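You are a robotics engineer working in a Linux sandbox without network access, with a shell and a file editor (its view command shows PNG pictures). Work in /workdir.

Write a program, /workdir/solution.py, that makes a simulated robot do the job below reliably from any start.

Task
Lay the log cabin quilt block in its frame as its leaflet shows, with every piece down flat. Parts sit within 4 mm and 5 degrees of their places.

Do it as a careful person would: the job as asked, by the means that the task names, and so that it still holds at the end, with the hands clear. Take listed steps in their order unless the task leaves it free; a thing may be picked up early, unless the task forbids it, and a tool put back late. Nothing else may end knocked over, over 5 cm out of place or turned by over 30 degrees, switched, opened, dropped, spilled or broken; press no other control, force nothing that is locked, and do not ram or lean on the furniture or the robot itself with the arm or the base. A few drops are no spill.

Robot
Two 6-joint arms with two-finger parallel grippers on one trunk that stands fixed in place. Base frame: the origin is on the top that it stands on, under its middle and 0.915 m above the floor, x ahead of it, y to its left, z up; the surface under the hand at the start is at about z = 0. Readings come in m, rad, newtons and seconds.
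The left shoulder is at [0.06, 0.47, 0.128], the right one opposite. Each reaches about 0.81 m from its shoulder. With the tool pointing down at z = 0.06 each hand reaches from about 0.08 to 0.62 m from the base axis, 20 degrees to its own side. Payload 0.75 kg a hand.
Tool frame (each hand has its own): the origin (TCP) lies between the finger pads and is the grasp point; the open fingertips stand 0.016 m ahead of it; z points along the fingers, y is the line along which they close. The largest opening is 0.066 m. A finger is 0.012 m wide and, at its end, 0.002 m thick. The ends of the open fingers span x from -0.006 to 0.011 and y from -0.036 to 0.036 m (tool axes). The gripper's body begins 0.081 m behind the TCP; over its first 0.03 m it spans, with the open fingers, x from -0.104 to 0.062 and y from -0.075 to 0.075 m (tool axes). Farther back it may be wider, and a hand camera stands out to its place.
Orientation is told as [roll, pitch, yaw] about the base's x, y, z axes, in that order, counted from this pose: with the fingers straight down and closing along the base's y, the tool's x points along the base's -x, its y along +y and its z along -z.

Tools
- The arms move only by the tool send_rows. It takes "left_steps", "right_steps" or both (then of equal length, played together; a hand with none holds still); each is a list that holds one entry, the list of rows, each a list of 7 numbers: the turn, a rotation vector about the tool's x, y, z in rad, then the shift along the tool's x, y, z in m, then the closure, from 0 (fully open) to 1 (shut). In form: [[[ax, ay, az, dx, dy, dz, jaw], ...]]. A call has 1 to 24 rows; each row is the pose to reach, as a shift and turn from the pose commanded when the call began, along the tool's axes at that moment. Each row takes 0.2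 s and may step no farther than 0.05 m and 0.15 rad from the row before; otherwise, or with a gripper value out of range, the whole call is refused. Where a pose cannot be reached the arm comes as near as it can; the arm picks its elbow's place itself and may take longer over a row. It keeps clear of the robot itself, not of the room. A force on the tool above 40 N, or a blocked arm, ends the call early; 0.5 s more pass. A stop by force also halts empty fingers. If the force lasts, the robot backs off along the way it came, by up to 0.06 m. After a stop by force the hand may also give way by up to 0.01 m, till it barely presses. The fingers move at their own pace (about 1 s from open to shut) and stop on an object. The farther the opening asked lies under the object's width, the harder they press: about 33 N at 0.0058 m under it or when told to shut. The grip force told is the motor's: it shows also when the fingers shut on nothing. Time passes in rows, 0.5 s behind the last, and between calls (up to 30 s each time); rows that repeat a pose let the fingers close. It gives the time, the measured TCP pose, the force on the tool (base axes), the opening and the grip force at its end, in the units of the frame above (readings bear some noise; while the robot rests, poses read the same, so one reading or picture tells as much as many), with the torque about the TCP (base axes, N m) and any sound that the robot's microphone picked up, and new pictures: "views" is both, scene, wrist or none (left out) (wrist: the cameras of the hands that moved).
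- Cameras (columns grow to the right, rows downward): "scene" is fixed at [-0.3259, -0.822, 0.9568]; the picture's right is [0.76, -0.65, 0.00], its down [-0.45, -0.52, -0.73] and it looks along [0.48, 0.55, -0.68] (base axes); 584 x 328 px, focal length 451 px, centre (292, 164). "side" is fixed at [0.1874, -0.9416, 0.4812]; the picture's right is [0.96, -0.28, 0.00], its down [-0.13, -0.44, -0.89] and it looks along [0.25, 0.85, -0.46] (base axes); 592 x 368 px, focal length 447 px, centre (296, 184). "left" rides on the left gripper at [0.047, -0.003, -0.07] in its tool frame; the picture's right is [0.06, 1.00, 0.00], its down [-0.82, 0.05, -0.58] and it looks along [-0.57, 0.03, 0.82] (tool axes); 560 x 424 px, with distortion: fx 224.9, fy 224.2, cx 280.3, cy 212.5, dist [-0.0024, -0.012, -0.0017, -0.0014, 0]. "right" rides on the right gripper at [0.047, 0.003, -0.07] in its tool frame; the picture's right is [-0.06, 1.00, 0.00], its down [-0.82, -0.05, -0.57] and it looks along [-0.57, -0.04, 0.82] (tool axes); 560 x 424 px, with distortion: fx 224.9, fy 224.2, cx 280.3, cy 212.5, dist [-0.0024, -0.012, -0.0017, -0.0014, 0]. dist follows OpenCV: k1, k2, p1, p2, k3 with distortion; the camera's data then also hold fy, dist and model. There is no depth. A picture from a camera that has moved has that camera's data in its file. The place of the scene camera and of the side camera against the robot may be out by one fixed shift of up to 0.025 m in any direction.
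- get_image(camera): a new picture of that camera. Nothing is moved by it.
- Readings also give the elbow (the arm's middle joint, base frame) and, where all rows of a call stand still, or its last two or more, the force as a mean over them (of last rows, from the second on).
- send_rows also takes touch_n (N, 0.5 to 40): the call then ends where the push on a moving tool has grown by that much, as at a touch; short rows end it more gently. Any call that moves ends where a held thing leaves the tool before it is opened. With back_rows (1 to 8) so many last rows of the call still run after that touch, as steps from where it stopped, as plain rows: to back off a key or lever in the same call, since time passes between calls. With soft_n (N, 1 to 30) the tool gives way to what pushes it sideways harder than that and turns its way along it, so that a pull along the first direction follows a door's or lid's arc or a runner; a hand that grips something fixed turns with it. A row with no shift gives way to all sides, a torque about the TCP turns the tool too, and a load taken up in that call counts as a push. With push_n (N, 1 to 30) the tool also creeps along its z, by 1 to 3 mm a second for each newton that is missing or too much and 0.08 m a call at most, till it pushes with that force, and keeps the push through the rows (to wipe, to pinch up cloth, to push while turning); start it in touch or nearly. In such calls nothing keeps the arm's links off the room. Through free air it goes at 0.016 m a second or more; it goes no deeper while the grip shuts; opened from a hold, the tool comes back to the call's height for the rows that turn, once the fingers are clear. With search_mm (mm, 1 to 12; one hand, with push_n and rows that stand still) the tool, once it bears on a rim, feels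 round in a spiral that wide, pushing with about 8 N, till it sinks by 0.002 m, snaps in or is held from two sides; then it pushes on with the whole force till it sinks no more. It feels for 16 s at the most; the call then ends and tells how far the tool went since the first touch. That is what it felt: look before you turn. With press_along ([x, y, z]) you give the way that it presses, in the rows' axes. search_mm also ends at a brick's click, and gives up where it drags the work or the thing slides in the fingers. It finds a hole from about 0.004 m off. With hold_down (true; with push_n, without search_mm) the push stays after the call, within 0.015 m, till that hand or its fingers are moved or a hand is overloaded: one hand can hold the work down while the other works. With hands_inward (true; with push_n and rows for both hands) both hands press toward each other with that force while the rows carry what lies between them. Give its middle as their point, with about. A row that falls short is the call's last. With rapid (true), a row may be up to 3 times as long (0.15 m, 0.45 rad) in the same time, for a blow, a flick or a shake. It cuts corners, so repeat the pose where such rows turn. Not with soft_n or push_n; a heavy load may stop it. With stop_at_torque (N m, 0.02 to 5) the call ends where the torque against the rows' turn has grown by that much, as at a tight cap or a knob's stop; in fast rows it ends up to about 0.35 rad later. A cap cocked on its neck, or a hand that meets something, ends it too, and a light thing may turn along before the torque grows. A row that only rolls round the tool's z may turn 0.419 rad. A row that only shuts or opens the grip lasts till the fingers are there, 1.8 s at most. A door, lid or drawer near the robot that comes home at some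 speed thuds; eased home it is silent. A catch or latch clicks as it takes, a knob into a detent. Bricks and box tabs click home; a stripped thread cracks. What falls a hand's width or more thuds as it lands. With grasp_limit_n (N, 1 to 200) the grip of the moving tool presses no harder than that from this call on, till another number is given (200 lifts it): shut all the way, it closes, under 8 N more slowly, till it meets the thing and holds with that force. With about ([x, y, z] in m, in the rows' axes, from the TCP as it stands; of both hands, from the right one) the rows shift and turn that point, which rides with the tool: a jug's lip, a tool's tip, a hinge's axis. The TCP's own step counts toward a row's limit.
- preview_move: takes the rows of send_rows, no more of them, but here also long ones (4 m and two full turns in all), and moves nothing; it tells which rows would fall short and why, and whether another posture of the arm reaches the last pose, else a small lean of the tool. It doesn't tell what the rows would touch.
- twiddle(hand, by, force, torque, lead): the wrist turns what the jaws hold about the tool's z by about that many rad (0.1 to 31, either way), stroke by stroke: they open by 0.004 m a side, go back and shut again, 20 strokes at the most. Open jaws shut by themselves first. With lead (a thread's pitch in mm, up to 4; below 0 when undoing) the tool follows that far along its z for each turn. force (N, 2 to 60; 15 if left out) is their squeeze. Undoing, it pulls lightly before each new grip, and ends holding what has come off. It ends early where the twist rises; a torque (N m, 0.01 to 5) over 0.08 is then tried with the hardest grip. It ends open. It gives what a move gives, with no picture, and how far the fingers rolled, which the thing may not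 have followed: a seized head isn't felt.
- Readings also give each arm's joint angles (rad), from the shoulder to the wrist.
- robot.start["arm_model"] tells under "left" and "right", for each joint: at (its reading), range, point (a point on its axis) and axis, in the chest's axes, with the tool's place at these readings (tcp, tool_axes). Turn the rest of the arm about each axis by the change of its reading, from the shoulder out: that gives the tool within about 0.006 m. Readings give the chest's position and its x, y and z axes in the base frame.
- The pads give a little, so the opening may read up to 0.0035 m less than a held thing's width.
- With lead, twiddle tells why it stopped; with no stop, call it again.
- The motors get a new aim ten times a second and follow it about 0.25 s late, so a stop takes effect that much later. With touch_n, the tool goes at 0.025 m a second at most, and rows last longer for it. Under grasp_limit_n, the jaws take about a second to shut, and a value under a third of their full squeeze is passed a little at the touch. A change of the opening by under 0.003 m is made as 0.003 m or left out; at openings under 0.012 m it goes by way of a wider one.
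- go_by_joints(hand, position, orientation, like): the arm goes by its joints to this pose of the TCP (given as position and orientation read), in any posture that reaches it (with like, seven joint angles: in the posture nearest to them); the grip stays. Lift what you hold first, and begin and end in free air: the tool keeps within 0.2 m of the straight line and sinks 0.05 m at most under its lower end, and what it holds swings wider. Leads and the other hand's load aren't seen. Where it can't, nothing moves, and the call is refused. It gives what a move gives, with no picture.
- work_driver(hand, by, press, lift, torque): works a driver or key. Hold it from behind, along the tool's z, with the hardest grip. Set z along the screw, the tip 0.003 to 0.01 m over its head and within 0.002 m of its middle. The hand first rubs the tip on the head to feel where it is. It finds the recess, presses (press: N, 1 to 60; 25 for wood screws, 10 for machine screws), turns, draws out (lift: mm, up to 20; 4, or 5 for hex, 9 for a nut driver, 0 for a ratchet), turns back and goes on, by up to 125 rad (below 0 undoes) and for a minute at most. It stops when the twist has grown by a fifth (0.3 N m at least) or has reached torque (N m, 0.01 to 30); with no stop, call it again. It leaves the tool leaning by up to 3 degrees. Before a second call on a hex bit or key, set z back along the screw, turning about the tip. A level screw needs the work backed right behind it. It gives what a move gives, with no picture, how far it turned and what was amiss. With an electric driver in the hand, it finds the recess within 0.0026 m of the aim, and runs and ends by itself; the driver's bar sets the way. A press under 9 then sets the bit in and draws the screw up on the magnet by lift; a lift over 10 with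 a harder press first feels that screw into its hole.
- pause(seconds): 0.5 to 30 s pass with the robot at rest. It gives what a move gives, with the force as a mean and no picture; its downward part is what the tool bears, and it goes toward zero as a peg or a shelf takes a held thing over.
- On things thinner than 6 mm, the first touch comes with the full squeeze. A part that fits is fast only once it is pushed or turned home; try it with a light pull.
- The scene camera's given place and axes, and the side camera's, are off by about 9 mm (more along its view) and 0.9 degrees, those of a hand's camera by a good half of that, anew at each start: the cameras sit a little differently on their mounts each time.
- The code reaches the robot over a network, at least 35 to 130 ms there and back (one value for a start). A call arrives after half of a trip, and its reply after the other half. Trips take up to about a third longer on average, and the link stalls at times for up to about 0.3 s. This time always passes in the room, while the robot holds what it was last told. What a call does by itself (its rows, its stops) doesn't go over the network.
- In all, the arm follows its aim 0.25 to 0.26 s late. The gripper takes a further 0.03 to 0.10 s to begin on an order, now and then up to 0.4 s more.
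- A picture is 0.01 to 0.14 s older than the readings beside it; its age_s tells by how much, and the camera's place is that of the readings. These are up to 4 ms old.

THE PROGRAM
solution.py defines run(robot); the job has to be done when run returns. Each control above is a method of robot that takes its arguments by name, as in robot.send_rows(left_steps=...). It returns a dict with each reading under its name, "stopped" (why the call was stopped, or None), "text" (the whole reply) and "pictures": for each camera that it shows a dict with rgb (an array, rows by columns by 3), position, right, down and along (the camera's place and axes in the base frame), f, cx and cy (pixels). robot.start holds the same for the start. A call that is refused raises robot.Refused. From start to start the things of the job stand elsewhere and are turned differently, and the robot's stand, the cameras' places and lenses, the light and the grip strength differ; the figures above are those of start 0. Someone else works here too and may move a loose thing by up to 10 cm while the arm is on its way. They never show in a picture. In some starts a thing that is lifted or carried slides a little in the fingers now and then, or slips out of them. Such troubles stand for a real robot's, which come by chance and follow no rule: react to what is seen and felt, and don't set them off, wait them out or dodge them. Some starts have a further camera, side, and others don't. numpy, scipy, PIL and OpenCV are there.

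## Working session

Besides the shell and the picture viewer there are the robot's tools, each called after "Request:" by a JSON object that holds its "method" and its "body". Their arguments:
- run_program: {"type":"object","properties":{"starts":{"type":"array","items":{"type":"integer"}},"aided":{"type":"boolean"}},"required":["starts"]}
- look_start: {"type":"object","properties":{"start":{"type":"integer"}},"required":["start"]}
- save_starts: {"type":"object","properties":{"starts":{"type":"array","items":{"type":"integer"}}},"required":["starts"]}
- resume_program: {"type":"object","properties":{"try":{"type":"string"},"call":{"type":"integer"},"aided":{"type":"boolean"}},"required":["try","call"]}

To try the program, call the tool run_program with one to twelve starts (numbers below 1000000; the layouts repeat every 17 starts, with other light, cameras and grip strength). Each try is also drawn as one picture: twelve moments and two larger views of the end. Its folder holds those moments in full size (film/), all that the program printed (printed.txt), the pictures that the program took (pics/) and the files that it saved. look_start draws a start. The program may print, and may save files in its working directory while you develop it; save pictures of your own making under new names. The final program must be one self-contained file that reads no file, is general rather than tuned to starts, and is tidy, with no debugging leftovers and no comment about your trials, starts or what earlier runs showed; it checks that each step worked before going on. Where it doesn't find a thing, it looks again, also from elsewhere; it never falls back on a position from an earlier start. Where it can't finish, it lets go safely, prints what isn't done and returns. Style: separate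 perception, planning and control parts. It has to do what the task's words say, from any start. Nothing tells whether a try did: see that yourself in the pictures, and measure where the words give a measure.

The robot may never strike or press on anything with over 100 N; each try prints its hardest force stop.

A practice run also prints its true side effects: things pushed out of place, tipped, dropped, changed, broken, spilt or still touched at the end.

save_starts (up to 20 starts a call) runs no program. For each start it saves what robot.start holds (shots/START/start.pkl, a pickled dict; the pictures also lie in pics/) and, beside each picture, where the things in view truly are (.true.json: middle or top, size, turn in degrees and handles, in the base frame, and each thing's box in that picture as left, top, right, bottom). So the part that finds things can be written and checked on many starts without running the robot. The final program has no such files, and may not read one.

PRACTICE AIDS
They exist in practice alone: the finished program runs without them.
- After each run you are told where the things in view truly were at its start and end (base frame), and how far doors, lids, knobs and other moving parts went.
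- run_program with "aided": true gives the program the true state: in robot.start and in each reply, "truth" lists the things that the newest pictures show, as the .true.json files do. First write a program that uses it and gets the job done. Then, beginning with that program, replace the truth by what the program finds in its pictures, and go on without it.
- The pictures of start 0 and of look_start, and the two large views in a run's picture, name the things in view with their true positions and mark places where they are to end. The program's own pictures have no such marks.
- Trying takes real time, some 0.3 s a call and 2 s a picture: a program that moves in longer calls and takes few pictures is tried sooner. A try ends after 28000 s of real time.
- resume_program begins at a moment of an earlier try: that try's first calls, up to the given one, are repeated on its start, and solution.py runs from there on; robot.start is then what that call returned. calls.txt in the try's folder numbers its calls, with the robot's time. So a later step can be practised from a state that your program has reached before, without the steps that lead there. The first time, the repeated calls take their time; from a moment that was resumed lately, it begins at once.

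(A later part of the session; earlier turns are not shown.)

View /workdir/v/o.jpg

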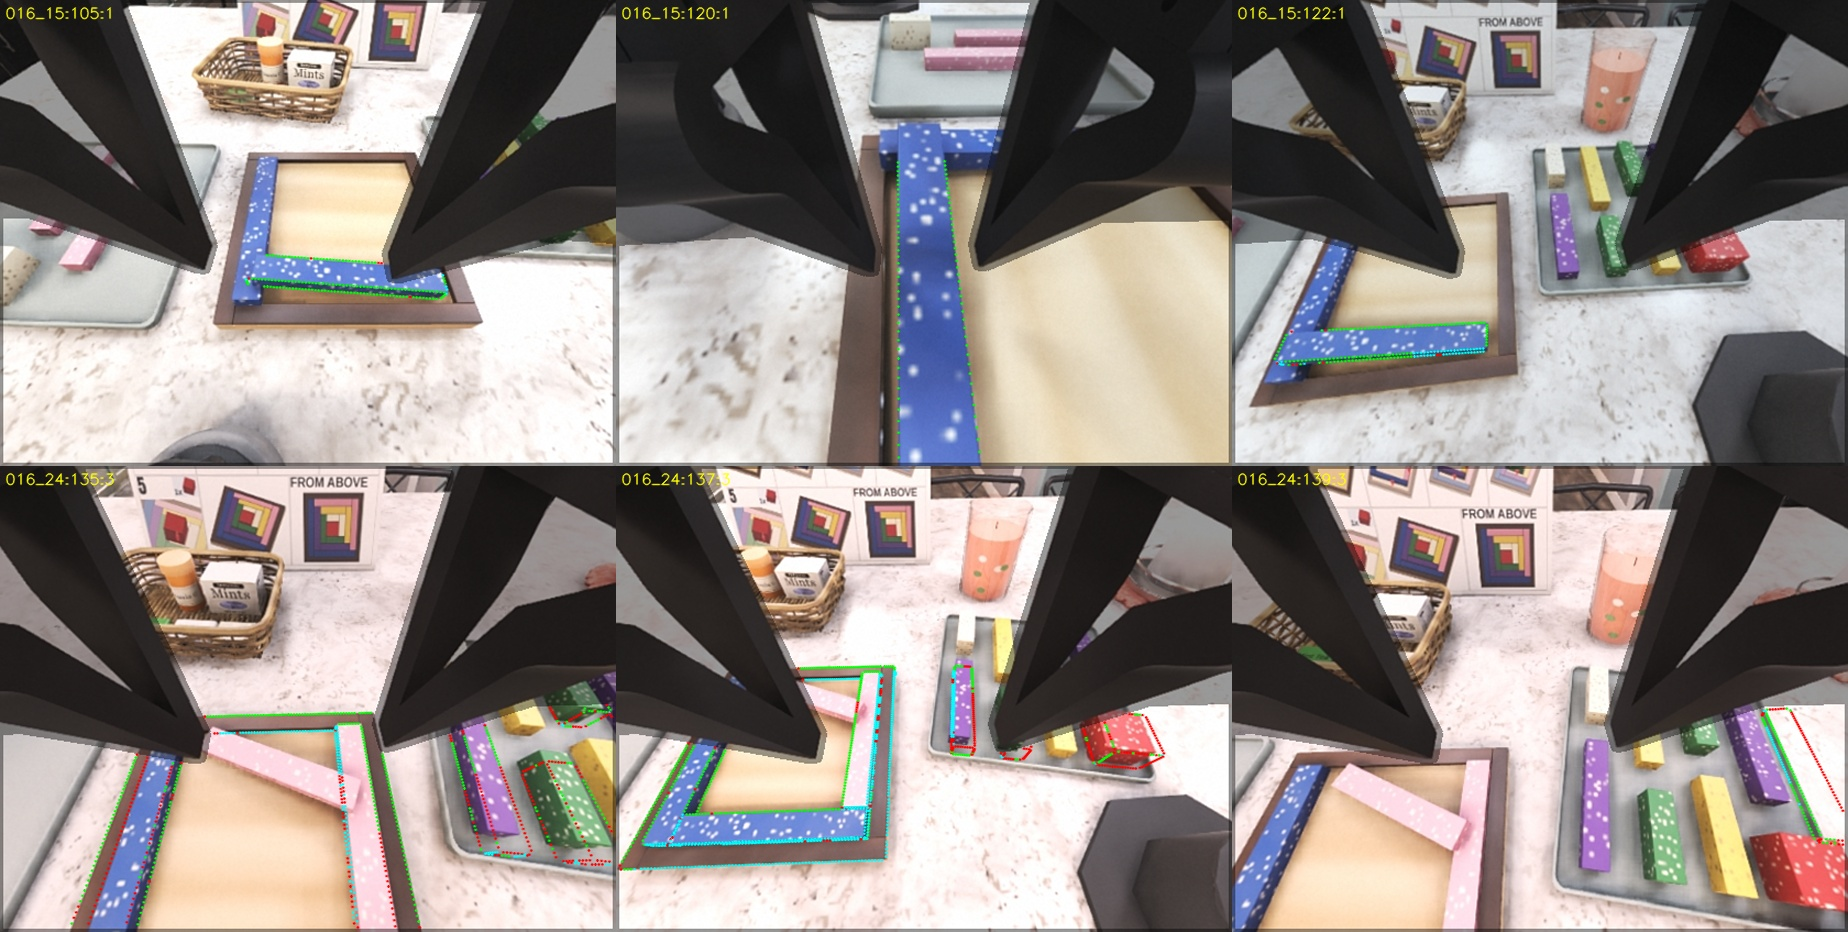

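```bash
cd /workdir; wc -l src/*.py; cat src/1_base.py
```

```text
  318 src/1_base.py
  553 src/2_perception.py
  271 src/3_scene.py
  126 src/4_control.py
  515 src/5_planning.py
 1783 total
"""Lay the log cabin quilt block in its frame.

The file has five parts: geometry, models (of the block and of the arms), perception, control and
planning.  Lengths are in metres, angles in radians, poses are 4 x 4 matrices in the base frame.
"""
from collections import namedtuple
from operator import itemgetter

import cv2
import numpy as np
from numpy.linalg import inv, norm
from scipy.ndimage import gaussian_filter1d
from scipy.spatial.transform import Rotation

MM = 1e-3
DEG = np.pi / 180


# ======================================================================================
# Geometry
# ======================================================================================

def pose(position=(0, 0, 0), rotation=None):
    result = np.eye(4)
    result[:3, 3] = position
    if rotation is not None:
        result[:3, :3] = rotation
    return result


def turn(vector):
    return Rotation.from_rotvec(vector).as_matrix()


def turn_of(rotation):
    return Rotation.from_matrix(rotation[:3, :3]).as_rotvec()


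def shift(x=0.0, y=0.0, z=0.0):
    return pose((x, y, z))


def spin(x=0.0, y=0.0, z=0.0):
    return pose(rotation=turn((x, y, z)))


def twist(step):
    return pose(step[:3], turn(step[3:]))


def level(position, yaw):
    return pose(position, turn((0, 0, yaw)))


def yaw_of(placement):
    return np.arctan2(placement[1, 0], placement[0, 0])


def tilt_of(placement):
    return np.arccos(np.clip(placement[2, 2], -1, 1))


def apply(placement, points):
    return np.asarray(points) @ placement[:3, :3].T + placement[:3, 3]


def difference(goal, now):
    """Shift and turn, in base axes, that lead from one pose to the other."""
    return np.r_[goal[:3, 3] - now[:3, 3], turn_of(goal[:3, :3] @ now[:3, :3].T)]


def displaced(placement, step):
    """The pose shifted, and turned about its own origin, in base axes."""
    return pose(placement[:3, 3] + step[:3], turn(step[3:]) @ placement[:3, :3])


def carried(motions, origin, other):
    """What small shifts and turns (the columns) about one pose's origin are for another pose."""
    return np.r_[motions[:3] + np.cross(motions[3:].T, other[:3, 3] - origin[:3, 3]).T, motions[3:]]


def spread(across, up, tilt, yaw, along=None):
    """Six standard deviations of a pose, from millimetres and degrees."""
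    return np.array([(across if along is None else along) * MM, across * MM, up * MM,
                     tilt * DEG, tilt * DEG, yaw * DEG])


def wrap(angle, period=2 * np.pi):
    return (angle + period / 2) % period - period / 2


def unit(vectors):
    return vectors / np.maximum(norm(vectors, axis=-1, keepdims=True), 1e-12)


def ramp(value, zero, one):
    return np.clip((value - zero) / (one - zero), 0, 1)


FINGERS_DOWN = pose(rotation=np.diag([-1.0, 1.0, -1.0]))


def read_tool(reply, side):
    rotation = Rotation.from_euler('xyz', reply[side + '_orientation']).as_matrix()
    return pose(reply[side + '_position'], rotation) @ FINGERS_DOWN


# ======================================================================================
# Models
# ======================================================================================

class Mishap(Exception):
    """A step did not go as planned; it can be tried again."""


CELL = 25 * MM              # the pattern's grid
SEAM = 0.5 * MM             # a piece is this much smaller than its cells
FLOOR = 16 * MM             # height of the frame's floor
RIM_TOP = 23 * MM
RIM_SHOULDER = 21.5 * MM    # where the outline of the rounded rim shows
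OPENING = 100.5 * MM        # half the width inside the rim
OUTSIDE = 118.25 * MM       # half the width of the frame
TRAY_FLOOR, TRAY_LIP = 5 * MM, 14 * MM
WORK_DEPTH = 0.47           # what stands farther ahead is no part of the job

# The leaflet's view from above, in the order of its steps.  x and y are ranges of cells,
# x away from the robot and y to its left.
Entry = namedtuple('Entry', 'name colour x y height')
PATTERN = (
    Entry('long blue log', 'blue', (-4, 4), (3, 4), 15 * MM),
    Entry('short blue log', 'blue', (-4, -3), (-4, 3), 15 * MM),
    Entry('long pink log', 'pink', (-3, 4), (-4, -3), 15 * MM),
    Entry('short pink log', 'pink', (3, 4), (-3, 3), 15 * MM),
    Entry('long purple log', 'purple', (-3, 3), (2, 3), 23 * MM),
    Entry('short purple log', 'purple', (-3, -2), (-3, 2), 23 * MM),
    Entry('long yellow log', 'yellow', (-2, 3), (-3, -2), 23 * MM),
    Entry('short yellow log', 'yellow', (2, 3), (-2, 2), 23 * MM),
    Entry('long green log', 'green', (-2, 2), (1, 2), 31 * MM),
    Entry('short green log', 'green', (-2, -1), (-2, 1), 31 * MM),
    Entry('long cream log', 'cream', (-1, 2), (-2, -1), 31 * MM),
    Entry('short cream log', 'cream', (1, 2), (-1, 1), 31 * MM),
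    Entry('red hearth square', 'red', (-1, 1), (-1, 1), 39 * MM),
)

Box = namedtuple('Box', 'centre half material')


class Body:
    """A rigid thing, made of boxes.  Its pose is None while it is not known."""

    UNKNOWNS = 6
    pose = None

    @property
    def estimate(self):
        return self.pose

    def adjust(self, estimate, step):
        self.pose = displaced(estimate, step)


class Frame(Body):
    """A wooden slab with four rim bars.  Its origin is on the table, under its middle."""

    name = 'frame'
    on_frame = True

    def __init__(self):
        self.boxes = [Box(np.array([0, 0, FLOOR / 2]), np.array([OUTSIDE, OUTSIDE, FLOOR / 2]), 'wood')]
        width = 8.75 * MM
        middle = OUTSIDE - width
        for quarter in range(4):
            rotation = turn((0, 0, quarter * np.pi / 2))
            self.boxes.append(Box(rotation @ (middle, width, (FLOOR + RIM_SHOULDER) / 2),
                                  abs(rotation @ (width, middle, (RIM_SHOULDER - FLOOR) / 2)), 'rim'))


class Piece(Body):
    """A log or the hearth.  Its origin is its middle, x runs along it and z is up as it lies."""

    def __init__(self, entry):
        self.name, self.colour = entry.name, entry.colour
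        cells = np.array([np.ptp(entry.x), np.ptp(entry.y)])
        self.shape = np.array([cells.max() * CELL - SEAM, cells.min() * CELL - SEAM, entry.height])
        self.place = level((np.mean(entry.x) * CELL, np.mean(entry.y) * CELL, FLOOR + entry.height / 2),
                           0.0 if cells[0] >= cells[1] else np.pi / 2)
        self.on_side = False
        self.on_frame = False       # it rests on the frame and moves with it
        self.laid = False
        self.footing = None         # the place on its tray where it lay
        self.print = None           # what the face that is up looks like
        self.top = None             # and the face that belongs up
        self.tumbles = 0            # since that face was last seen

    @property
    def size(self):
        return self.shape[[0, 2, 1]] if self.on_side else self.shape

    @property
    def boxes(self):
        return [Box(np.zeros(3), self.size / 2, self.colour)]

    @property
    def period(self):
        """The turn about z that leaves it as it was."""
        return np.pi / 2 if self.size[0] == self.size[1] else np.pi

    @property
    def overturned(self):
        """If a whole round of turning does not show its top, a face of the same size will do."""
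        return self.on_side or 0 < self.tumbles < 5

    def resting_on(self, footing):
        return footing @ shift(z=self.size[2] / 2)

    def points(self, count=2):
        """A lattice of points through it, in its own axes; by default its corners."""
        return (np.indices((count, 2, 2)).reshape(3, -1).T / (count - 1, 1, 1) - 0.5) * self.size

    def freedom(self, along, across, up, tilt):
        """A spread, from how many millimetres the middle may shift and the ends may rise."""
        half = self.size[0] / 2
        return np.array([along, across, up, tilt / max(half, 0.05), tilt / half, across / half]) * MM


class Chain:
    """The kinematics of one arm, from the robot's own model."""

    JOINTS = [0, 1, 3, 4, 5, 6]
    STRAIGHTEST_ELBOW = 0.5

    def __init__(self, start, side):
        model, chest = start['arm_model'][side], np.asarray(start['chest position'])
        self.side = side
        self.rest = np.array(model['at'])[self.JOINTS]
        self.points = np.array(model['point'])[self.JOINTS] + chest
        self.axes = unit(np.array(model['axis'])[self.JOINTS])
        self.tool = pose(model['tcp'] + chest, Rotation.from_matrix(np.transpose(model['tool_axes'])).as_matrix())
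        self.shoulder = self.points[1]
        self.wrist = apply(inv(self.tool), self.points[4])
        stretched = self.rest.copy()
        stretched[2] = self.STRAIGHTEST_ELBOW
        self.span = norm(apply(self.forward(stretched)[0], self.wrist) - self.shoulder)

    def forward(self, angles):
        """The tool's pose and its Jacobian."""
        motion, points, axes = np.eye(4), [], []
        for point, axis, rotation in zip(self.points, self.axes, turn(self.axes * (angles - self.rest)[:, None])):
            points.append(apply(motion, point))
            axes.append(motion[:3, :3] @ axis)
            motion = motion @ pose(point - rotation @ point, rotation)
        tool = motion @ self.tool
        return tool, np.hstack([np.cross(axes, tool[:3, 3] - points), axes]).T

    def inverse(self, goal, angles):
        for _ in range(30):
            tool, jacobian = self.forward(angles)
            error = difference(goal, tool)
            if abs(error).max() < 1e-6:
                return angles
            step = np.linalg.solve(jacobian.T @ jacobian + 1e-6 * np.eye(6), jacobian.T @ error)
            angles = angles + step / max(1, abs(step).max() / 0.2)
        raise Mishap('a pose is out of reach')

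    def angles_in(self, reply):
        """The joint angles that give the pose read, which is finer than the angles read."""
        angles = np.array(reply[self.side + '_joint angles'])[self.JOINTS]
        nearly_straight = angles[2] < self.STRAIGHTEST_ELBOW - 0.1      # then the pose hardly tells them
        return angles if nearly_straight else self.inverse(read_tool(reply, self.side), angles)

    def reaches(self, tool):
        return norm(apply(tool, self.wrist) - self.shoulder) <= self.span

    def drawn_in(self, tool):
        """The pose, moved level toward the shoulder if it is beyond reach."""
        out = apply(tool, self.wrist) - self.shoulder
        excess = norm(out[:2]) - np.sqrt(max(self.span ** 2 - out[2] ** 2, 0.01))
        return shift(*-unit(out[:2]) * max(excess, 0)) @ tool


class Calibration:
    """Where the middle between an arm's fingers truly is, for the angles that its motors read.

    The unknowns are the errors of the arm's foot, of its joints' zeros and of the hand, and a
    remainder that holds only nearby.
    """

    UNKNOWNS = 24
    FOOT, ZEROS, HAND, REMAINDER = (slice(first, first + 6) for first in range(0, UNKNOWNS, 6))
    SPREAD = np.r_[spread(3, 5, 0.4, 0), np.array([0.6, 0.6, 0.6, 2.6, 1.7, 2.6]) * DEG,
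                   spread(0.5, 2, 0.25, 0), spread(0.4, 0.4, 0.12, 0.1)]
    PADS = shift(x=3.5 * MM)        # their middle lies off the axis of the last joint

    def __init__(self, chain):
        self.chain, self.estimate = chain, np.zeros(self.UNKNOWNS)

    def adjust(self, estimate, step):
        self.estimate = estimate + step

    def _ends(self, estimate):
        foot = pose(self.chain.shoulder) @ twist(estimate[self.FOOT]) @ pose(-self.chain.shoulder)
        return foot, self.PADS @ twist(estimate[self.HAND]) @ twist(estimate[self.REMAINDER])

    def _tool(self, angles, estimate):
        foot, hand = self._ends(estimate)
        return foot @ self.chain.forward(angles + estimate[self.ZEROS])[0] @ hand

    def tool(self, angles):
        return self._tool(angles, self.estimate)

    def angles_for(self, tool, near):
        (foot, hand), zeros = self._ends(self.estimate), self.estimate[self.ZEROS]
        return self.chain.inverse(inv(foot) @ tool @ inv(hand), near + zeros) - zeros

    def jacobian(self, angles):
        tool = self.tool(angles)
        return np.transpose([difference(self._tool(angles, self.estimate + step), tool) / 1e-5
                             for step in 1e-5 * np.eye(self.UNKNOWNS)])
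```

```bash
cd /workdir; cat src/2_perception.py
```

```text
# ======================================================================================
# Perception
# ======================================================================================

# Per material its shades, lit, shaded or overexposed: hue and its tolerance in degrees, then the
# ranges of saturation and of brightness, where the table's white has brightness 1.
SHADES = {
    'blue': [(222, 12, 0.25, 1.0, 0.12, 2.0)],
    'purple': [(266, 14, 0.20, 1.0, 0.12, 2.0), (290, 28, 0.25, 1.0, 0.08, 0.45)],
    'green': [(125, 22, 0.18, 1.0, 0.12, 2.0)],
    'red': [(358, 7, 0.42, 1.0, 0.15, 2.0)],
    'yellow': [(55, 8, 0.22, 1.0, 0.70, 2.0), (43, 7, 0.50, 1.0, 0.30, 2.0), (60, 8, 0.10, 1.0, 1.0, 2.0)],
    'pink': [(322, 20, 0.06, 0.35, 0.85, 2.0), (346, 16, 0.20, 0.48, 0.30, 1.0)],
    'cream': [(0, 360, 0.0, 0.05, 1.02, 2.0), (52, 30, 0.025, 0.12, 0.85, 2.0), (46, 16, 0.08, 0.32, 0.50, 0.92)],
    'rim': [(0, 24, 0.06, 0.42, 0.15, 0.78)],
    'wood': [(40, 12, 0.12, 0.55, 0.65, 2.0)],
}
MATERIALS = list(SHADES)
PALE = ('pink', 'cream')    # these lose their hue where the picture is overexposed

# The outline of the finger on the tool's +y side as its camera sees it, y counted from the pad:
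# along the inner back edge to the tip, then up the outer front edge and out along its carriage.
FINGERTIP = 16 * MM
FINGER_OUTLINE = np.array([(-21.6, 4.7, -30), (-4.75, 0, 16), (4.75, 0, 16), (4.75, 3.1, 16),
                           (10.4, 15.1, -12), (13.0, 20.5, -24), (14.5, 70, -24)]) * MM

PROFILE_STEP = 0.5          # pixels between the samples across an edge


def table_white(rgb):
    """The colour of the table: the median of the bright pixels that have hardly any hue."""
    pixels = rgb.reshape(-1, 3).astype(np.float32)
    most, least = pixels.max(1), pixels.min(1)
    pale = (most - least < 0.14 * most) & (most < 253)
    pale &= least > 0.8 * np.percentile(least[pale], 90)
    return np.median(pixels[pale], axis=0)


def finger_outlines(opening):
    outline = FINGER_OUTLINE + (0, opening / 2, 0)
    return outline, outline * (1, -1, 1)


class Picture:
    """A hand camera's picture, freed of lens distortion, with the pose that it was taken from."""

    def __init__(self, data, white, calibration, angles, mount):
        self.calibration, self.angles, self.mount = calibration, angles, mount
        self.place()
        self.focal = np.array([data['f'], data.get('fy', data['f'])])
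        self.centre = np.array([data['cx'], data['cy']])
        lens = np.array([[self.focal[0], 0, self.centre[0]], [0, self.focal[1], self.centre[1]], [0, 0, 1]])
        self.extent = np.array(data['rgb'].shape[1::-1])
        maps = cv2.initUndistortRectifyMap(lens, np.asarray(data.get('dist', np.zeros(5)), float), None, lens,
                                           tuple(map(int, self.extent)), cv2.CV_32FC1)
        self.rgb = cv2.remap(data['rgb'].astype(np.float32), *maps, cv2.INTER_CUBIC,
                             borderMode=cv2.BORDER_REPLICATE)
        self.clear = np.zeros(self.rgb.shape[:2], np.float32)       # 1 where the room can be seen
        self.clear[3:-3, 3:-3] = 1
        smooth = np.maximum(cv2.GaussianBlur(self.rgb, (0, 0), 0.8), 1)
        exposure = np.clip(table_white(data['rgb']).mean() / white.mean(), 0.85, 1.15)
        balanced = np.minimum(smooth / white, 255 / white.max())    # channels that are full count alike
        self._hsv = cv2.cvtColor(np.float32(balanced / exposure), cv2.COLOR_RGB2HSV)
        self._glare = ramp(smooth.max(2), 248, 253) * ramp(smooth.min(2), 215, 230)
        self.tinted = ramp(self._hsv[..., 1], 0.1, 0.16)            # neither table nor tray is
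        self._likeness = {}

    def place(self):
        """Brings the poses up to date with the arm's calibration."""
        self.tool = self.calibration.tool(self.angles)
        self.camera = self.tool @ self.mount

    def _hide(self, corners, margin):
        polygon = np.int32(corners.round())
        cv2.fillPoly(self.clear, [polygon], 0)
        cv2.polylines(self.clear, [polygon], True, 0, 2 * margin + 1)

    def hide_fingers(self, opening):
        for outline in finger_outlines(opening):
            corners = self.pixels(apply(inv(self.mount), outline))
            back = corners[1] + 1000 * unit(corners[0] - corners[1])
            out = corners[-2] + 1000 * unit(corners[-1] - corners[-2])
            self._hide(np.vstack([back, corners[1:-1], out]), 4)

    def hide_piece(self, piece):
        self._hide(self.outline(piece), 3)

    def outline(self, piece):
        return cv2.convexHull(np.float32(self.project(apply(piece.pose, piece.points())).clip(-9999, 9999)))

    def pixels(self, in_camera):
        return in_camera[..., :2] / np.maximum(in_camera[..., 2:], 1e-3) * self.focal + self.centre

    def project(self, points):
        return self.pixels(apply(inv(self.camera), points))

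    def rays(self, pixels):
        flat = (pixels - self.centre) / self.focal
        return np.concatenate([flat, np.ones_like(flat[..., :1])], -1) @ self.camera[:3, :3].T

    def likeness(self, material):
        """Per pixel, from 0 to 1, how well its colour suits the material."""
        if material not in self._likeness:
            hue, saturation, value = cv2.split(self._hsv)
            shades = [ramp(abs(wrap(hue - middle, 360)), 1.5 * tolerance, 0.8 * tolerance)
                      * ramp(saturation, 0.7 * pale - 1e-3, 1.2 * pale) * ramp(saturation, 1.25 * strong, 0.9 * strong)
                      * ramp(value, dark - 0.07, dark + 0.05) * ramp(value, bright + 0.08, bright - 0.04)
                      for middle, tolerance, pale, strong, dark, bright in SHADES[material]]
            self._likeness[material] = np.float32(np.max(shades + [0.8 * self._glare * (material in PALE)], axis=0))
        return self._likeness[material]


def sample(image, pixels):
    """Values of the image at an array of pixels; 0 outside it."""
    if not pixels.size:
        return np.zeros(pixels.shape[:-1] + image.shape[2:], np.float32)
    grid = np.clip(pixels, -9, 9999).astype(np.float32).reshape(len(pixels), -1, 2)
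    return cv2.remap(image, grid, None, cv2.INTER_LINEAR).reshape(pixels.shape[:-1] + image.shape[2:])


def face_label(body_index, material, axis, sign):
    return (body_index * len(MATERIALS) + MATERIALS.index(material)) * 6 + 2 * axis + (sign > 0)


def faces_seen(picture, bodies, pixels):
    """The label of the modelled face that each pixel shows, -1 for none."""
    rays = picture.rays(pixels).reshape(-1, 3)
    labels, nearest = np.full(len(rays), -1), np.full(len(rays), np.inf)
    for index, body in enumerate(bodies):
        origin = apply(inv(body.pose), picture.camera[:3, 3])
        slope = 1 / ((rays @ body.pose[:3, :3]).T + 1e-12)
        for box in body.boxes:
            middle, reach = (box.centre - origin)[:, None] * slope, box.half[:, None] * abs(slope)
            entries = middle - reach
            enter = entries.max(0)
            hit = np.flatnonzero((enter < (middle + reach).min(0)) & (enter > 0) & (enter < nearest))
            axis = entries[:, hit].argmax(0)
            labels[hit] = face_label(index, box.material, axis, -slope[axis, hit])
            nearest[hit] = enter[hit]
    return labels.reshape(pixels.shape[:-1])


def box_edges(box):
    """Per edge its middle, its half as a vector, and its two faces as (axis, sign), the top first."""
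    for along, first, second in ((0, 2, 1), (1, 2, 0), (2, 0, 1)):
        for one in (1, -1):
            for other in (1, -1):
                middle = np.zeros(3)
                middle[[first, second]] = one * box.half[first], other * box.half[second]
                yield box.centre + middle, np.eye(3)[along] * box.half[along], ((first, one), (second, other))


class Edges:
    """Points on the model edges that the picture should show, and the search across them."""

    SPACING = 3 * MM

    def __init__(self, picture, bodies, measured):
        self.picture, self.bodies = picture, bodies
        rows = []
        for index, body in enumerate(bodies):
            if body in measured:
                rows += self._facing_edges(index, body, len(rows))
        table = np.vstack(rows) if rows else np.zeros((0, 15))
        in_camera = apply(inv(picture.camera), table[:, :3])
        table = table[(in_camera[:, 2] > 0.02) & (sample(picture.clear, picture.pixels(in_camera)) > 0.99)]
        pixel = picture.project(table[:, :3])
        along = picture.project(table[:, :3] + table[:, 3:6]) - pixel
        normal = unit(along[:, ::-1] * (1, -1))
        inward = picture.project(table[:, :3] + table[:, 6:9]) - pixel
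        normal *= np.where((normal * inward).sum(1) > 0, -1, 1)[:, None]
        around = faces_seen(picture, bodies, pixel[:, None] + normal[:, None] * np.c_[[-3, -0.6, 0.6, 3]])
        looks = np.where(around < 0, -1, around % (6 * len(MATERIALS)))     # faces that look alike show no edge
        materials = np.where(around < 0, -1, looks // 6)
        rounded = (materials[:, 1:3] == MATERIALS.index('rim')).all(1)      # nor do the faces of the rim
        seen = (around[:, 1] == table[:, 9]) & (looks[:, 1] != looks[:, 2]) & ~rounded
        table, around = table[seen], around[seen]
        self.point, self.pixel, self.normal = table[:, :3], pixel[seen], normal[seen]
        self.owner, self.edge, self.of_top, self.end, self.crease = table[:, 10:15].astype(int).T
        self.length = np.minimum(norm(along[seen], axis=1), 8)
        self.edge_length = np.bincount(self.edge, self.length)[self.edge]
        self.alone = (around[:, 0] == around[:, 1]) & (around[:, 2] == around[:, 3])
        self.inside, self.outside = materials[seen, 1], materials[seen, 3]
        self.merges = (self.inside == self.outside) & (around[:, 3] // (6 * len(MATERIALS)) != self.owner)

    def _facing_edges(self, index, body, number):
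        eye, rotation, rows = apply(inv(body.pose), self.picture.camera[:3, 3]), body.pose[:3, :3], []
        for box in body.boxes:
            for middle, half, faces in box_edges(box):
                facing = [face for face in faces if (eye - middle)[face[0]] * face[1] > 0]
                in_shadow = box.material == 'wood' and faces[0] == (2, -1)
                if not facing or in_shadow or norm(half) < 4 * MM:
                    continue
                face = facing[0]
                other = faces[1] if face == faces[0] else faces[0]
                count = max(3, int(2 * norm(half) / self.SPACING))
                points = middle + np.outer((np.arange(count) + 1) * 2 / (count + 1) - 1, half)
                facts = np.r_[rotation @ half * 2 / (count + 1), -other[1] * MM * rotation[:, other[0]],
                              face_label(index, box.material, *face), index, number + len(rows),
                              faces[0] == (2, 1), faces[1][1] * (faces[1][0] == 0), len(facing) == 2]
                rows.append(np.c_[apply(body.pose, points), np.tile(facts, (count, 1))])
        return rows

    def _across(self, image, reach):
        steps = np.arange(-reach, reach + 0.01, PROFILE_STEP)
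        line = self.pixel[:, None] + self.normal[:, None] * steps[:, None]
        along = self.normal[:, None, ::-1] * (1, -1)
        return np.mean([sample(image, line + along * offset) for offset in (-1.5, 0, 1.5)], axis=0)

    def _slopes(self, reach):
        """The change of colour over two pixels at each step across the edges."""
        colours = self._across(self.picture.rgb, reach + 1)
        clear = self._across(self.picture.clear, reach + 1) > 0.99
        return (colours[:, 4:] - colours[:, :-4]) * (clear[:, 4:] & clear[:, :-4])[..., None]

    def evidence(self, reach):
        """How well each step across each edge suits that edge, by contrast and by colour."""
        slopes = self._slopes(reach)
        strength = norm(slopes, axis=2)
        score = 0.5 * strength / (strength + 20)
        darkening = -slopes.mean(2)
        score += 0.4 * (self.crease & self.of_top)[:, None] * darkening / (abs(darkening) + 15)
        boundary = self.inside != self.outside
        for material in np.unique(np.r_[self.inside, self.outside]):
            if material >= 0:
                likeness = self._across(self.picture.likeness(MATERIALS[material]), reach + 2)
                fall = likeness[:, :-8] - likeness[:, 8:]
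                sense = 0.6 * (self.inside == material) - 0.3 * (self.outside == material)
                score += (boundary * sense)[:, None] * fall
        clear = self._across(self.picture.clear, reach) > 0.99
        return np.where(clear, score, 0.15)

    def offsets(self, reach):
        """Where, in pixels, the picture's edge lies across each point, and how strong it is."""
        strength = norm(self._slopes(reach + 1), axis=2)
        steps = np.arange(-reach, reach + 0.01, PROFILE_STEP)
        inner = strength[:, 2:-2]
        peaks = (inner >= strength[:, 1:-3]) & (inner >= strength[:, 3:-1])
        best = (peaks * inner / (1 + (steps / reach) ** 2)).argmax(1)
        rows = np.arange(len(best))
        before, peak, after = (strength[rows, best + 2 + step] for step in (-2, 0, 2))
        fraction = np.clip((after - before) / (2 * np.maximum(2 * peak - before - after, 1e-3)), -0.5, 0.5)
        return steps[best] + fraction, peak * peaks[rows, best]

    def jacobian(self, measured):
        """Pixels across each edge per shift and turn of the tool, then of each measured body."""
        camera = self.picture.camera
        seen = apply(inv(camera), self.point)
        scaled = self.normal * self.picture.focal / seen[:, 2:]
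        push = np.c_[scaled, -(scaled * seen[:, :2]).sum(1) / seen[:, 2]] @ camera[:3, :3].T

        def about(placement):
            return np.c_[push, np.cross(self.point - placement[:3, 3], push)]

        return np.hstack([-about(self.picture.tool)] +
                         [about(body.pose) * (self.owner == self.bodies.index(body))[:, None] for body in measured])


def best_step(evidence, weights, jacobian, offset):
    """The step, in spreads, that brings the most evidence onto the edges: a cross-entropy search.
    offset is how many spreads the pose already lies from the expected one."""
    random = np.random.default_rng(0)
    middle = evidence.shape[1] // 2
    rows = np.arange(len(evidence)) * evidence.shape[1]
    mean, covariance = np.zeros(len(offset)), np.eye(len(offset)) * 1.5
    best = mean
    for blur in (5, 4, 3, 2, 1.5, 1):
        smooth = gaussian_filter1d(evidence, blur, axis=1)
        smooth[:, [0, -1]] = 0
        steps = random.multivariate_normal(mean, covariance + 1e-6 * np.eye(len(mean)), 1200)
        steps[0], steps[1] = 0, best
        columns = np.clip(steps @ jacobian.T / PROFILE_STEP + middle + 0.5, 0, 2 * middle).astype(int)
        merit = 80 * smooth.ravel()[columns + rows] @ weights / weights.sum() - 0.5 * ((steps + offset) ** 2).sum(1)
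        elite = steps[np.argsort(-merit)[:50]]
        best, mean, covariance = elite[0], elite.mean(0), 1.5 * np.atleast_2d(np.cov(elite.T))
< truncated lines 278-288 >
...elf.edges > share and self.colour > share - 0.15
                and sum(end > 0.35 for end in self.ends) >= ends and min(self.ends, default=1) > 0.12)


class Belief:
    """The covariance of the errors of some things' estimates, as a Kalman filter keeps it."""

    def __init__(self, things):
        ends = np.cumsum([thing.UNKNOWNS for thing in things])
        self.slots = {thing: slice(end - thing.UNKNOWNS, end) for thing, end in zip(things, ends)}
        self.covariance = np.zeros((ends[-1], ends[-1]))

    def fade(self, thing, kept):
        """Keeps only this share of each of the thing's errors."""
        shares = np.ones(len(self.covariance))
        shares[self.slots[thing]] = kept
        self.covariance *= np.outer(shares, shares)

    def loosen(self, effects):
        """Adds independent errors; effects tells per thing how each of them moves its unknowns."""
        root = np.zeros((len(self.covariance), next(iter(effects.values())).shape[1]))
        for thing, effect in effects.items():
            root[self.slots[thing]] = effect
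        self.covariance += root @ root.T

    def unsettle(self, body, own, riders=()):
        """The body may have moved by a spread in its own axes, and the riders along with it."""
        motions = np.kron(np.eye(2), body.pose[:3, :3]) * own
        self.loosen({each: carried(motions, body.pose, each.pose) for each in (body, *riders)})

    def put(self, body, placement, own, witness=None):
        """Starts the body anew at a pose.  If a picture or an arm is the witness of that pose, the
        body shares the errors of its calibration, except where the spread is zero."""
        body.pose = placement
        self.fade(body, 0)
        if witness:
            shared = carried(witness.calibration.jacobian(witness.angles), witness.tool, placement)
            transfer = np.eye(len(self.covariance))
            transfer[self.slots[body], self.slots[witness.calibration]] = shared * np.c_[own > 0]
            self.covariance = transfer @ self.covariance @ transfer.T
        self.unsettle(body, own)
        return self


class Fit:
    """Changes the estimates, as far as the belief allows, until the edges of the measured bodies
    lie on the picture's.  Its own unknowns are independent and counted in standard deviations."""

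    FAINTEST_EDGE = 9

    def __init__(self, belief, picture, bodies, measured):
        self.belief, self.picture, self.bodies, self.measured = belief, picture, list(bodies), measured
        effect = np.zeros((1 + len(measured), 6, len(belief.covariance)))
        if picture.calibration in belief.slots:
            effect[0, :, belief.slots[picture.calibration]] = picture.calibration.jacobian(picture.angles)
        for rows, body in zip(effect[1:], measured):
            rows[:, belief.slots[body]] = np.eye(6)
        effect = np.vstack(effect)
        variances, axes = np.linalg.eigh(effect @ belief.covariance @ effect.T)
        deviations, axes = np.sqrt(variances[variances > 1e-12]), axes[:, variances > 1e-12]
        self.root, self.gain = axes * deviations, belief.covariance @ effect.T @ axes / deviations
        self.first = {thing: thing.estimate for thing in belief.slots if thing.estimate is not None}
        self.moved, self.information = np.zeros(len(deviations)), np.eye(len(deviations))

    def _move(self, step):
        self.moved = self.moved + step
        changes = self.gain @ self.moved
        for thing, estimate in self.first.items():
            thing.adjust(estimate, changes[self.belief.slots[thing]])
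        self.picture.place()

    def conclude(self, confirmed):
        """Adds what the picture told to the belief if it is confirmed, and else takes it all back."""
        if confirmed:
            self.belief.covariance -= self.gain @ (np.eye(len(self.moved)) - inv(self.information)) @ self.gain.T
        else:
            self._move(-self.moved)
        return confirmed

    def search(self, *bodies):
        """Coarse alignment of bodies that move as one, as far across the picture as they may be off."""
        for share, farthest in ((1, 35), (0.4, 12)):
            edges = Edges(self.picture, self.bodies, bodies)
            if len(edges.point) < 8:
                break
            some = slice(None, None, 1 + len(edges.point) // 400)
            jacobian = edges.jacobian(self.measured)[some] @ self.root
            reach = int(min(farthest, share * (4 * np.percentile(norm(jacobian, axis=1), 90) + 3)))
            if reach > 4:
                weights = (edges.length / np.sqrt(edges.edge_length + 10))[some]
                ways = np.linalg.svd(jacobian * np.sqrt(weights)[:, None], full_matrices=False)[2][:6]
                self._move(best_step(edges.evidence(reach)[some], weights, jacobian @ ways.T, ways @ self.moved) @ ways)
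        return self

    def refine(self):
        """Fine alignment of all together, by robust least squares."""
        for reach in (3, 2, 1.5):
            edges = Edges(self.picture, self.bodies, self.measured)
            if not len(edges.point):
                break
            offsets, strength = edges.offsets(reach)
            jacobian = edges.jacobian(self.measured)
            shared = 0.12 ** 2 + (0.12 * MM * norm(jacobian[:, :3], axis=1)) ** 2     # by a whole edge
            trust = edges.length / (5 * 0.4 ** 2 + edges.edge_length * shared)
            trust *= ramp(strength, self.FAINTEST_EDGE - 3, 25) * np.where(edges.alone, 1, 0.1)
            jacobian, step = jacobian @ self.root, np.zeros(len(self.moved))
            for scale in np.array([1, 0.6, 0.4, 0.3]) * reach:
                weights = trust / (1 + ((offsets - jacobian @ step) / scale) ** 2) ** 2
                self.information = jacobian.T @ (jacobian * weights[:, None]) + np.eye(len(step))
                step = np.linalg.solve(self.information, jacobian.T @ (weights * offsets) - self.moved)
            self._move(step)
        return self

    def support(self, *bodies):
        """How far the picture bears the bodies out: the length of their edges in view, the share
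        of it that is found, that share at each end in view, and the share of the right colour."""
        edges = Edges(self.picture, self.bodies, bodies)
        if len(edges.point) < 8:
            return Support(0, 0, [], 0)
        offsets, strength = edges.offsets(2)
        scale = self.picture.focal[0] / apply(inv(self.picture.camera), edges.point)[:, 2]
        tolerance = np.where(edges.alone, np.clip(0.6 * MM * scale, 1, 2), 2.5)
        found = (abs(offsets) < tolerance) & (strength > self.FAINTEST_EDGE)
        weights = edges.length * np.where(edges.alone, 1, 0.3)
        across = edges.normal[:, None] * np.c_[[2.5, 4, 5.5]]
        inside, outside = edges.pixel[:, None] - across, edges.pixel[:, None] + across
        colour = np.zeros(len(found))
        for material in np.unique(edges.inside):
            mine = edges.inside == material
            colour[mine] = sample(self.picture.likeness(MATERIALS[material]), inside[mine]).max(1)
        ends = {}
        for edge in np.unique(edges.edge[edges.end != 0]):
            mine = edges.edge == edge
            if mine.sum() >= 4:
                within, beyond = (np.median(sample(self.picture.rgb, side[mine]), axis=(0, 1))
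                                  for side in (inside, outside))
                shown = max(found[mine].mean() * ramp(norm(within - beyond), 8, 18), 0.7 * edges.merges[mine].mean())
                end = edges.end[mine][0]
                ends[end] = max(ends.get(end, 0), colour[mine].mean() * max(shown, 0.25))
        return Support(edges.length.sum(), np.average(found, weights=weights), list(ends.values()),
                       np.average(colour, weights=weights))


class Print:
    """The dots on a piece's top, as one picture shows them.  In later pictures they tell how the
    piece lies, also where its ends merge with what is behind them."""

    STEP = 0.6 * MM
    MARGIN = 1.5 * MM
    BLUR = 2.5                              # pixels by which the surroundings shine into the top
    FARTHEST_SLIDE = np.array([40, 12])     # steps along and across
    FAIR_MATCH, GOOD_MATCH = 0.55, 0.8

    def __init__(self, picture, piece):
        self.size, self.period = piece.size, piece.period
        self.freedom = piece.freedom(4, 2, 3, 6)
        self.freedom[3] = 1 * DEG
        self.points, self.strip = self._grid(0), self._grid(self.FARTHEST_SLIDE)
        self.shade, self.known = self._top(picture, piece.pose)

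    def _grid(self, beyond):
        rows, columns = (self.size[:2] / 2 - self.MARGIN) // self.STEP + beyond
        x, y = np.mgrid[-rows:rows + 1, -columns:columns + 1] * self.STEP
        return np.dstack([x, y, np.full(x.shape, self.size[2] / 2)])

    @staticmethod
    def _flattened(picture, placement, points):
        """The green, in which all prints show, at points of the top's plane, and which of them are in view."""
        pixels = picture.project(apply(placement, points))
        shade = np.log(np.maximum(sample(picture.rgb, pixels)[..., 1], 0) + 20)
        return shade, np.float32(sample(picture.clear, pixels) > 0.99)

    def _top(self, picture, placement):
        """The same for the top itself, without its blurred border."""
        shade, clear = self._flattened(picture, placement, self.points)
        scales = norm(np.gradient(picture.project(apply(placement, self.points)), self.STEP, axis=(0, 1)), axis=3)
        border = (self.size[:2] / 2 - abs(self.points[..., :2])) * scales.transpose(1, 2, 0)
        return shade, clear * (border.min(2) > self.BLUR)

    @staticmethod
    def _dots(shade, known, blur):
        """The shade without its grain and without the slow changes of the light."""
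        fine, coarse = (cv2.GaussianBlur(shade * known, (0, 0), width)
                        / (cv2.GaussianBlur(known, (0, 0), width) + 1e-6) for width in (blur, 1.5 + blur))
        return (fine - coarse) * known

    def _slide(self, picture, placement):
        """The best match of the print, and its pose, among poses that differ by a slide."""
        shade, clear = self._flattened(picture, placement, self.strip)
        seen, dots = self._dots(shade, clear, 1.5), self._dots(self.shade, self.known, 1.5)
        seen, dots = (np.tanh(image / (2 * dots.std() + 1e-6)) for image in (seen, dots))
        product, energy = (cv2.matchTemplate(*pair, cv2.TM_CCORR) for pair in ((seen, dots), (seen ** 2, self.known)))
        matches = product / np.sqrt(np.maximum(energy, 0) * (dots ** 2).sum() + 1e-6)
        steps = np.unravel_index(matches.argmax(), matches.shape) - self.FARTHEST_SLIDE
        return matches.max(), placement @ shift(*steps * self.STEP)

    def _settle(self, picture, guess):
        """The match and the pose after least squares on the shades."""
        own, moved = self.freedom, np.zeros(6)
        for blur in (3, 3, 2, 2, 1.2, 1.2, 1.2):
            placement = guess @ twist(moved * own)
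            shade, clear = self._top(picture, placement)
            both = clear * self.known
            inner = cv2.erode(both, np.ones((3, 3))) > 0
            if inner.sum() < 0.4 * self.known.sum() + 1:
                return 0, guess
            seen, dots = (self._dots(image, both, blur) for image in (shade, self.shade))
            slope, points = np.dstack(np.gradient(seen, self.STEP))[inner], self.points[inner]
            seen, dots, rays = seen[inner], dots[inner], points - apply(inv(placement), picture.camera[:3, 3])
            push = np.c_[slope, -(slope * rays[:, :2]).sum(1) / rays[:, 2]]
            jacobian = np.c_[push, np.cross(points, push)] * own
            misses = dots * seen.std() / (dots.std() + 1e-9) - seen
            weights = 1 / (8 * np.pi * blur ** 2 * (misses.var() + 0.25 * misses ** 2) + 1e-12)
            moved += np.linalg.solve(jacobian.T @ (jacobian * weights[:, None]) + np.eye(6),
                                     jacobian.T @ (weights * misses) - moved)
        return seen @ dots / (norm(seen) * norm(dots) + 1e-9), guess @ twist(moved * own)

    def locate(self, picture, guess):
        """The pose, at the guess or slid and tipped from it, at which the print shows; else None."""
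        match, placement = self._settle(picture, guess)
        if match < self.GOOD_MATCH:
            tries = [self._slide(picture, guess @ shift(z=up * MM) @ spin(y=pitch * DEG))
                     for up in (-6, -3, 0, 3) for pitch in range(-24, 25, 3)]
            other = self._settle(picture, max(tries, key=itemgetter(0))[1])
            if other[0] > match + 0.05:
                match, placement = other
        return placement if match >= self.FAIR_MATCH else None


def calibrate_mount(pictures, nominal):
    """The camera's true pose in the tool frame, from the outline of the fingers in pictures that
    are given as (picture, opening).  Returns it with the share of the outline that was found."""
    limits = spread(5, 5, 0.5, 0.5)
    views = []
    for picture, opening in pictures:
        points, tangents = [], []
        for outline, sense in zip(finger_outlines(opening), (1, -1)):
            for corner, count in ((0, 24), (1, 6), (3, 24)):
                side = outline[corner + 1] - outline[corner]
                points.append(outline[corner] + np.outer((np.arange(count) + 1) / (count + 1), side))
                tangents.append(np.tile(unit(side) * sense * MM, (count, 1)))
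        views.append((picture, picture.rgb.max(2), np.vstack(points), np.vstack(tangents)))

    def outline_in(picture, points, tangents, steps):
        mounts = nominal[:3, :3] @ Rotation.from_rotvec(steps[:, 3:] * limits[3:]).as_matrix()
        eyes = nominal[:3, 3] + steps[:, :3] * limits[:3]
        pixel, ahead = (picture.pixels((place - eyes[:, None]) @ mounts) for place in (points, points + tangents))
        return pixel, unit((ahead - pixel)[..., ::-1] * (1, -1))

    def contrast(steps, blur):
        shares = []
        for picture, brightness, points, tangents in views:
            smooth = cv2.GaussianBlur(brightness, (0, 0), blur)
            pixel, normal = outline_in(picture, points, tangents, steps)
            inside, outside = (sample(smooth, pixel + normal * sense * max(blur, 0.8)) for sense in (-1, 1))
            shares.append((outside - inside) / (abs(outside - inside) + 60))
        return np.hstack(shares)

    random = np.random.default_rng(0)
    mean, covariance = np.zeros(6), np.eye(6) * 1.5
    for blur in (8, 6, 4, 3, 2, 1.5, 1, 0.7, 0.5, 0.5, 0.5, 0.5):
        steps = random.multivariate_normal(mean, covariance, 1000)
        elite = steps[np.argsort(0.5 * (steps ** 2).sum(1) - 300 * contrast(steps, blur).mean(1))[:60]]
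        mean, covariance = elite.mean(0), 2 * np.cov(elite.T)
    mount = pose(nominal[:3, 3] + mean[:3] * limits[:3], nominal[:3, :3] @ turn(mean[3:] * limits[3:]))
    return mount, (contrast(mean[None], 0.5) > 0.2).mean()
```

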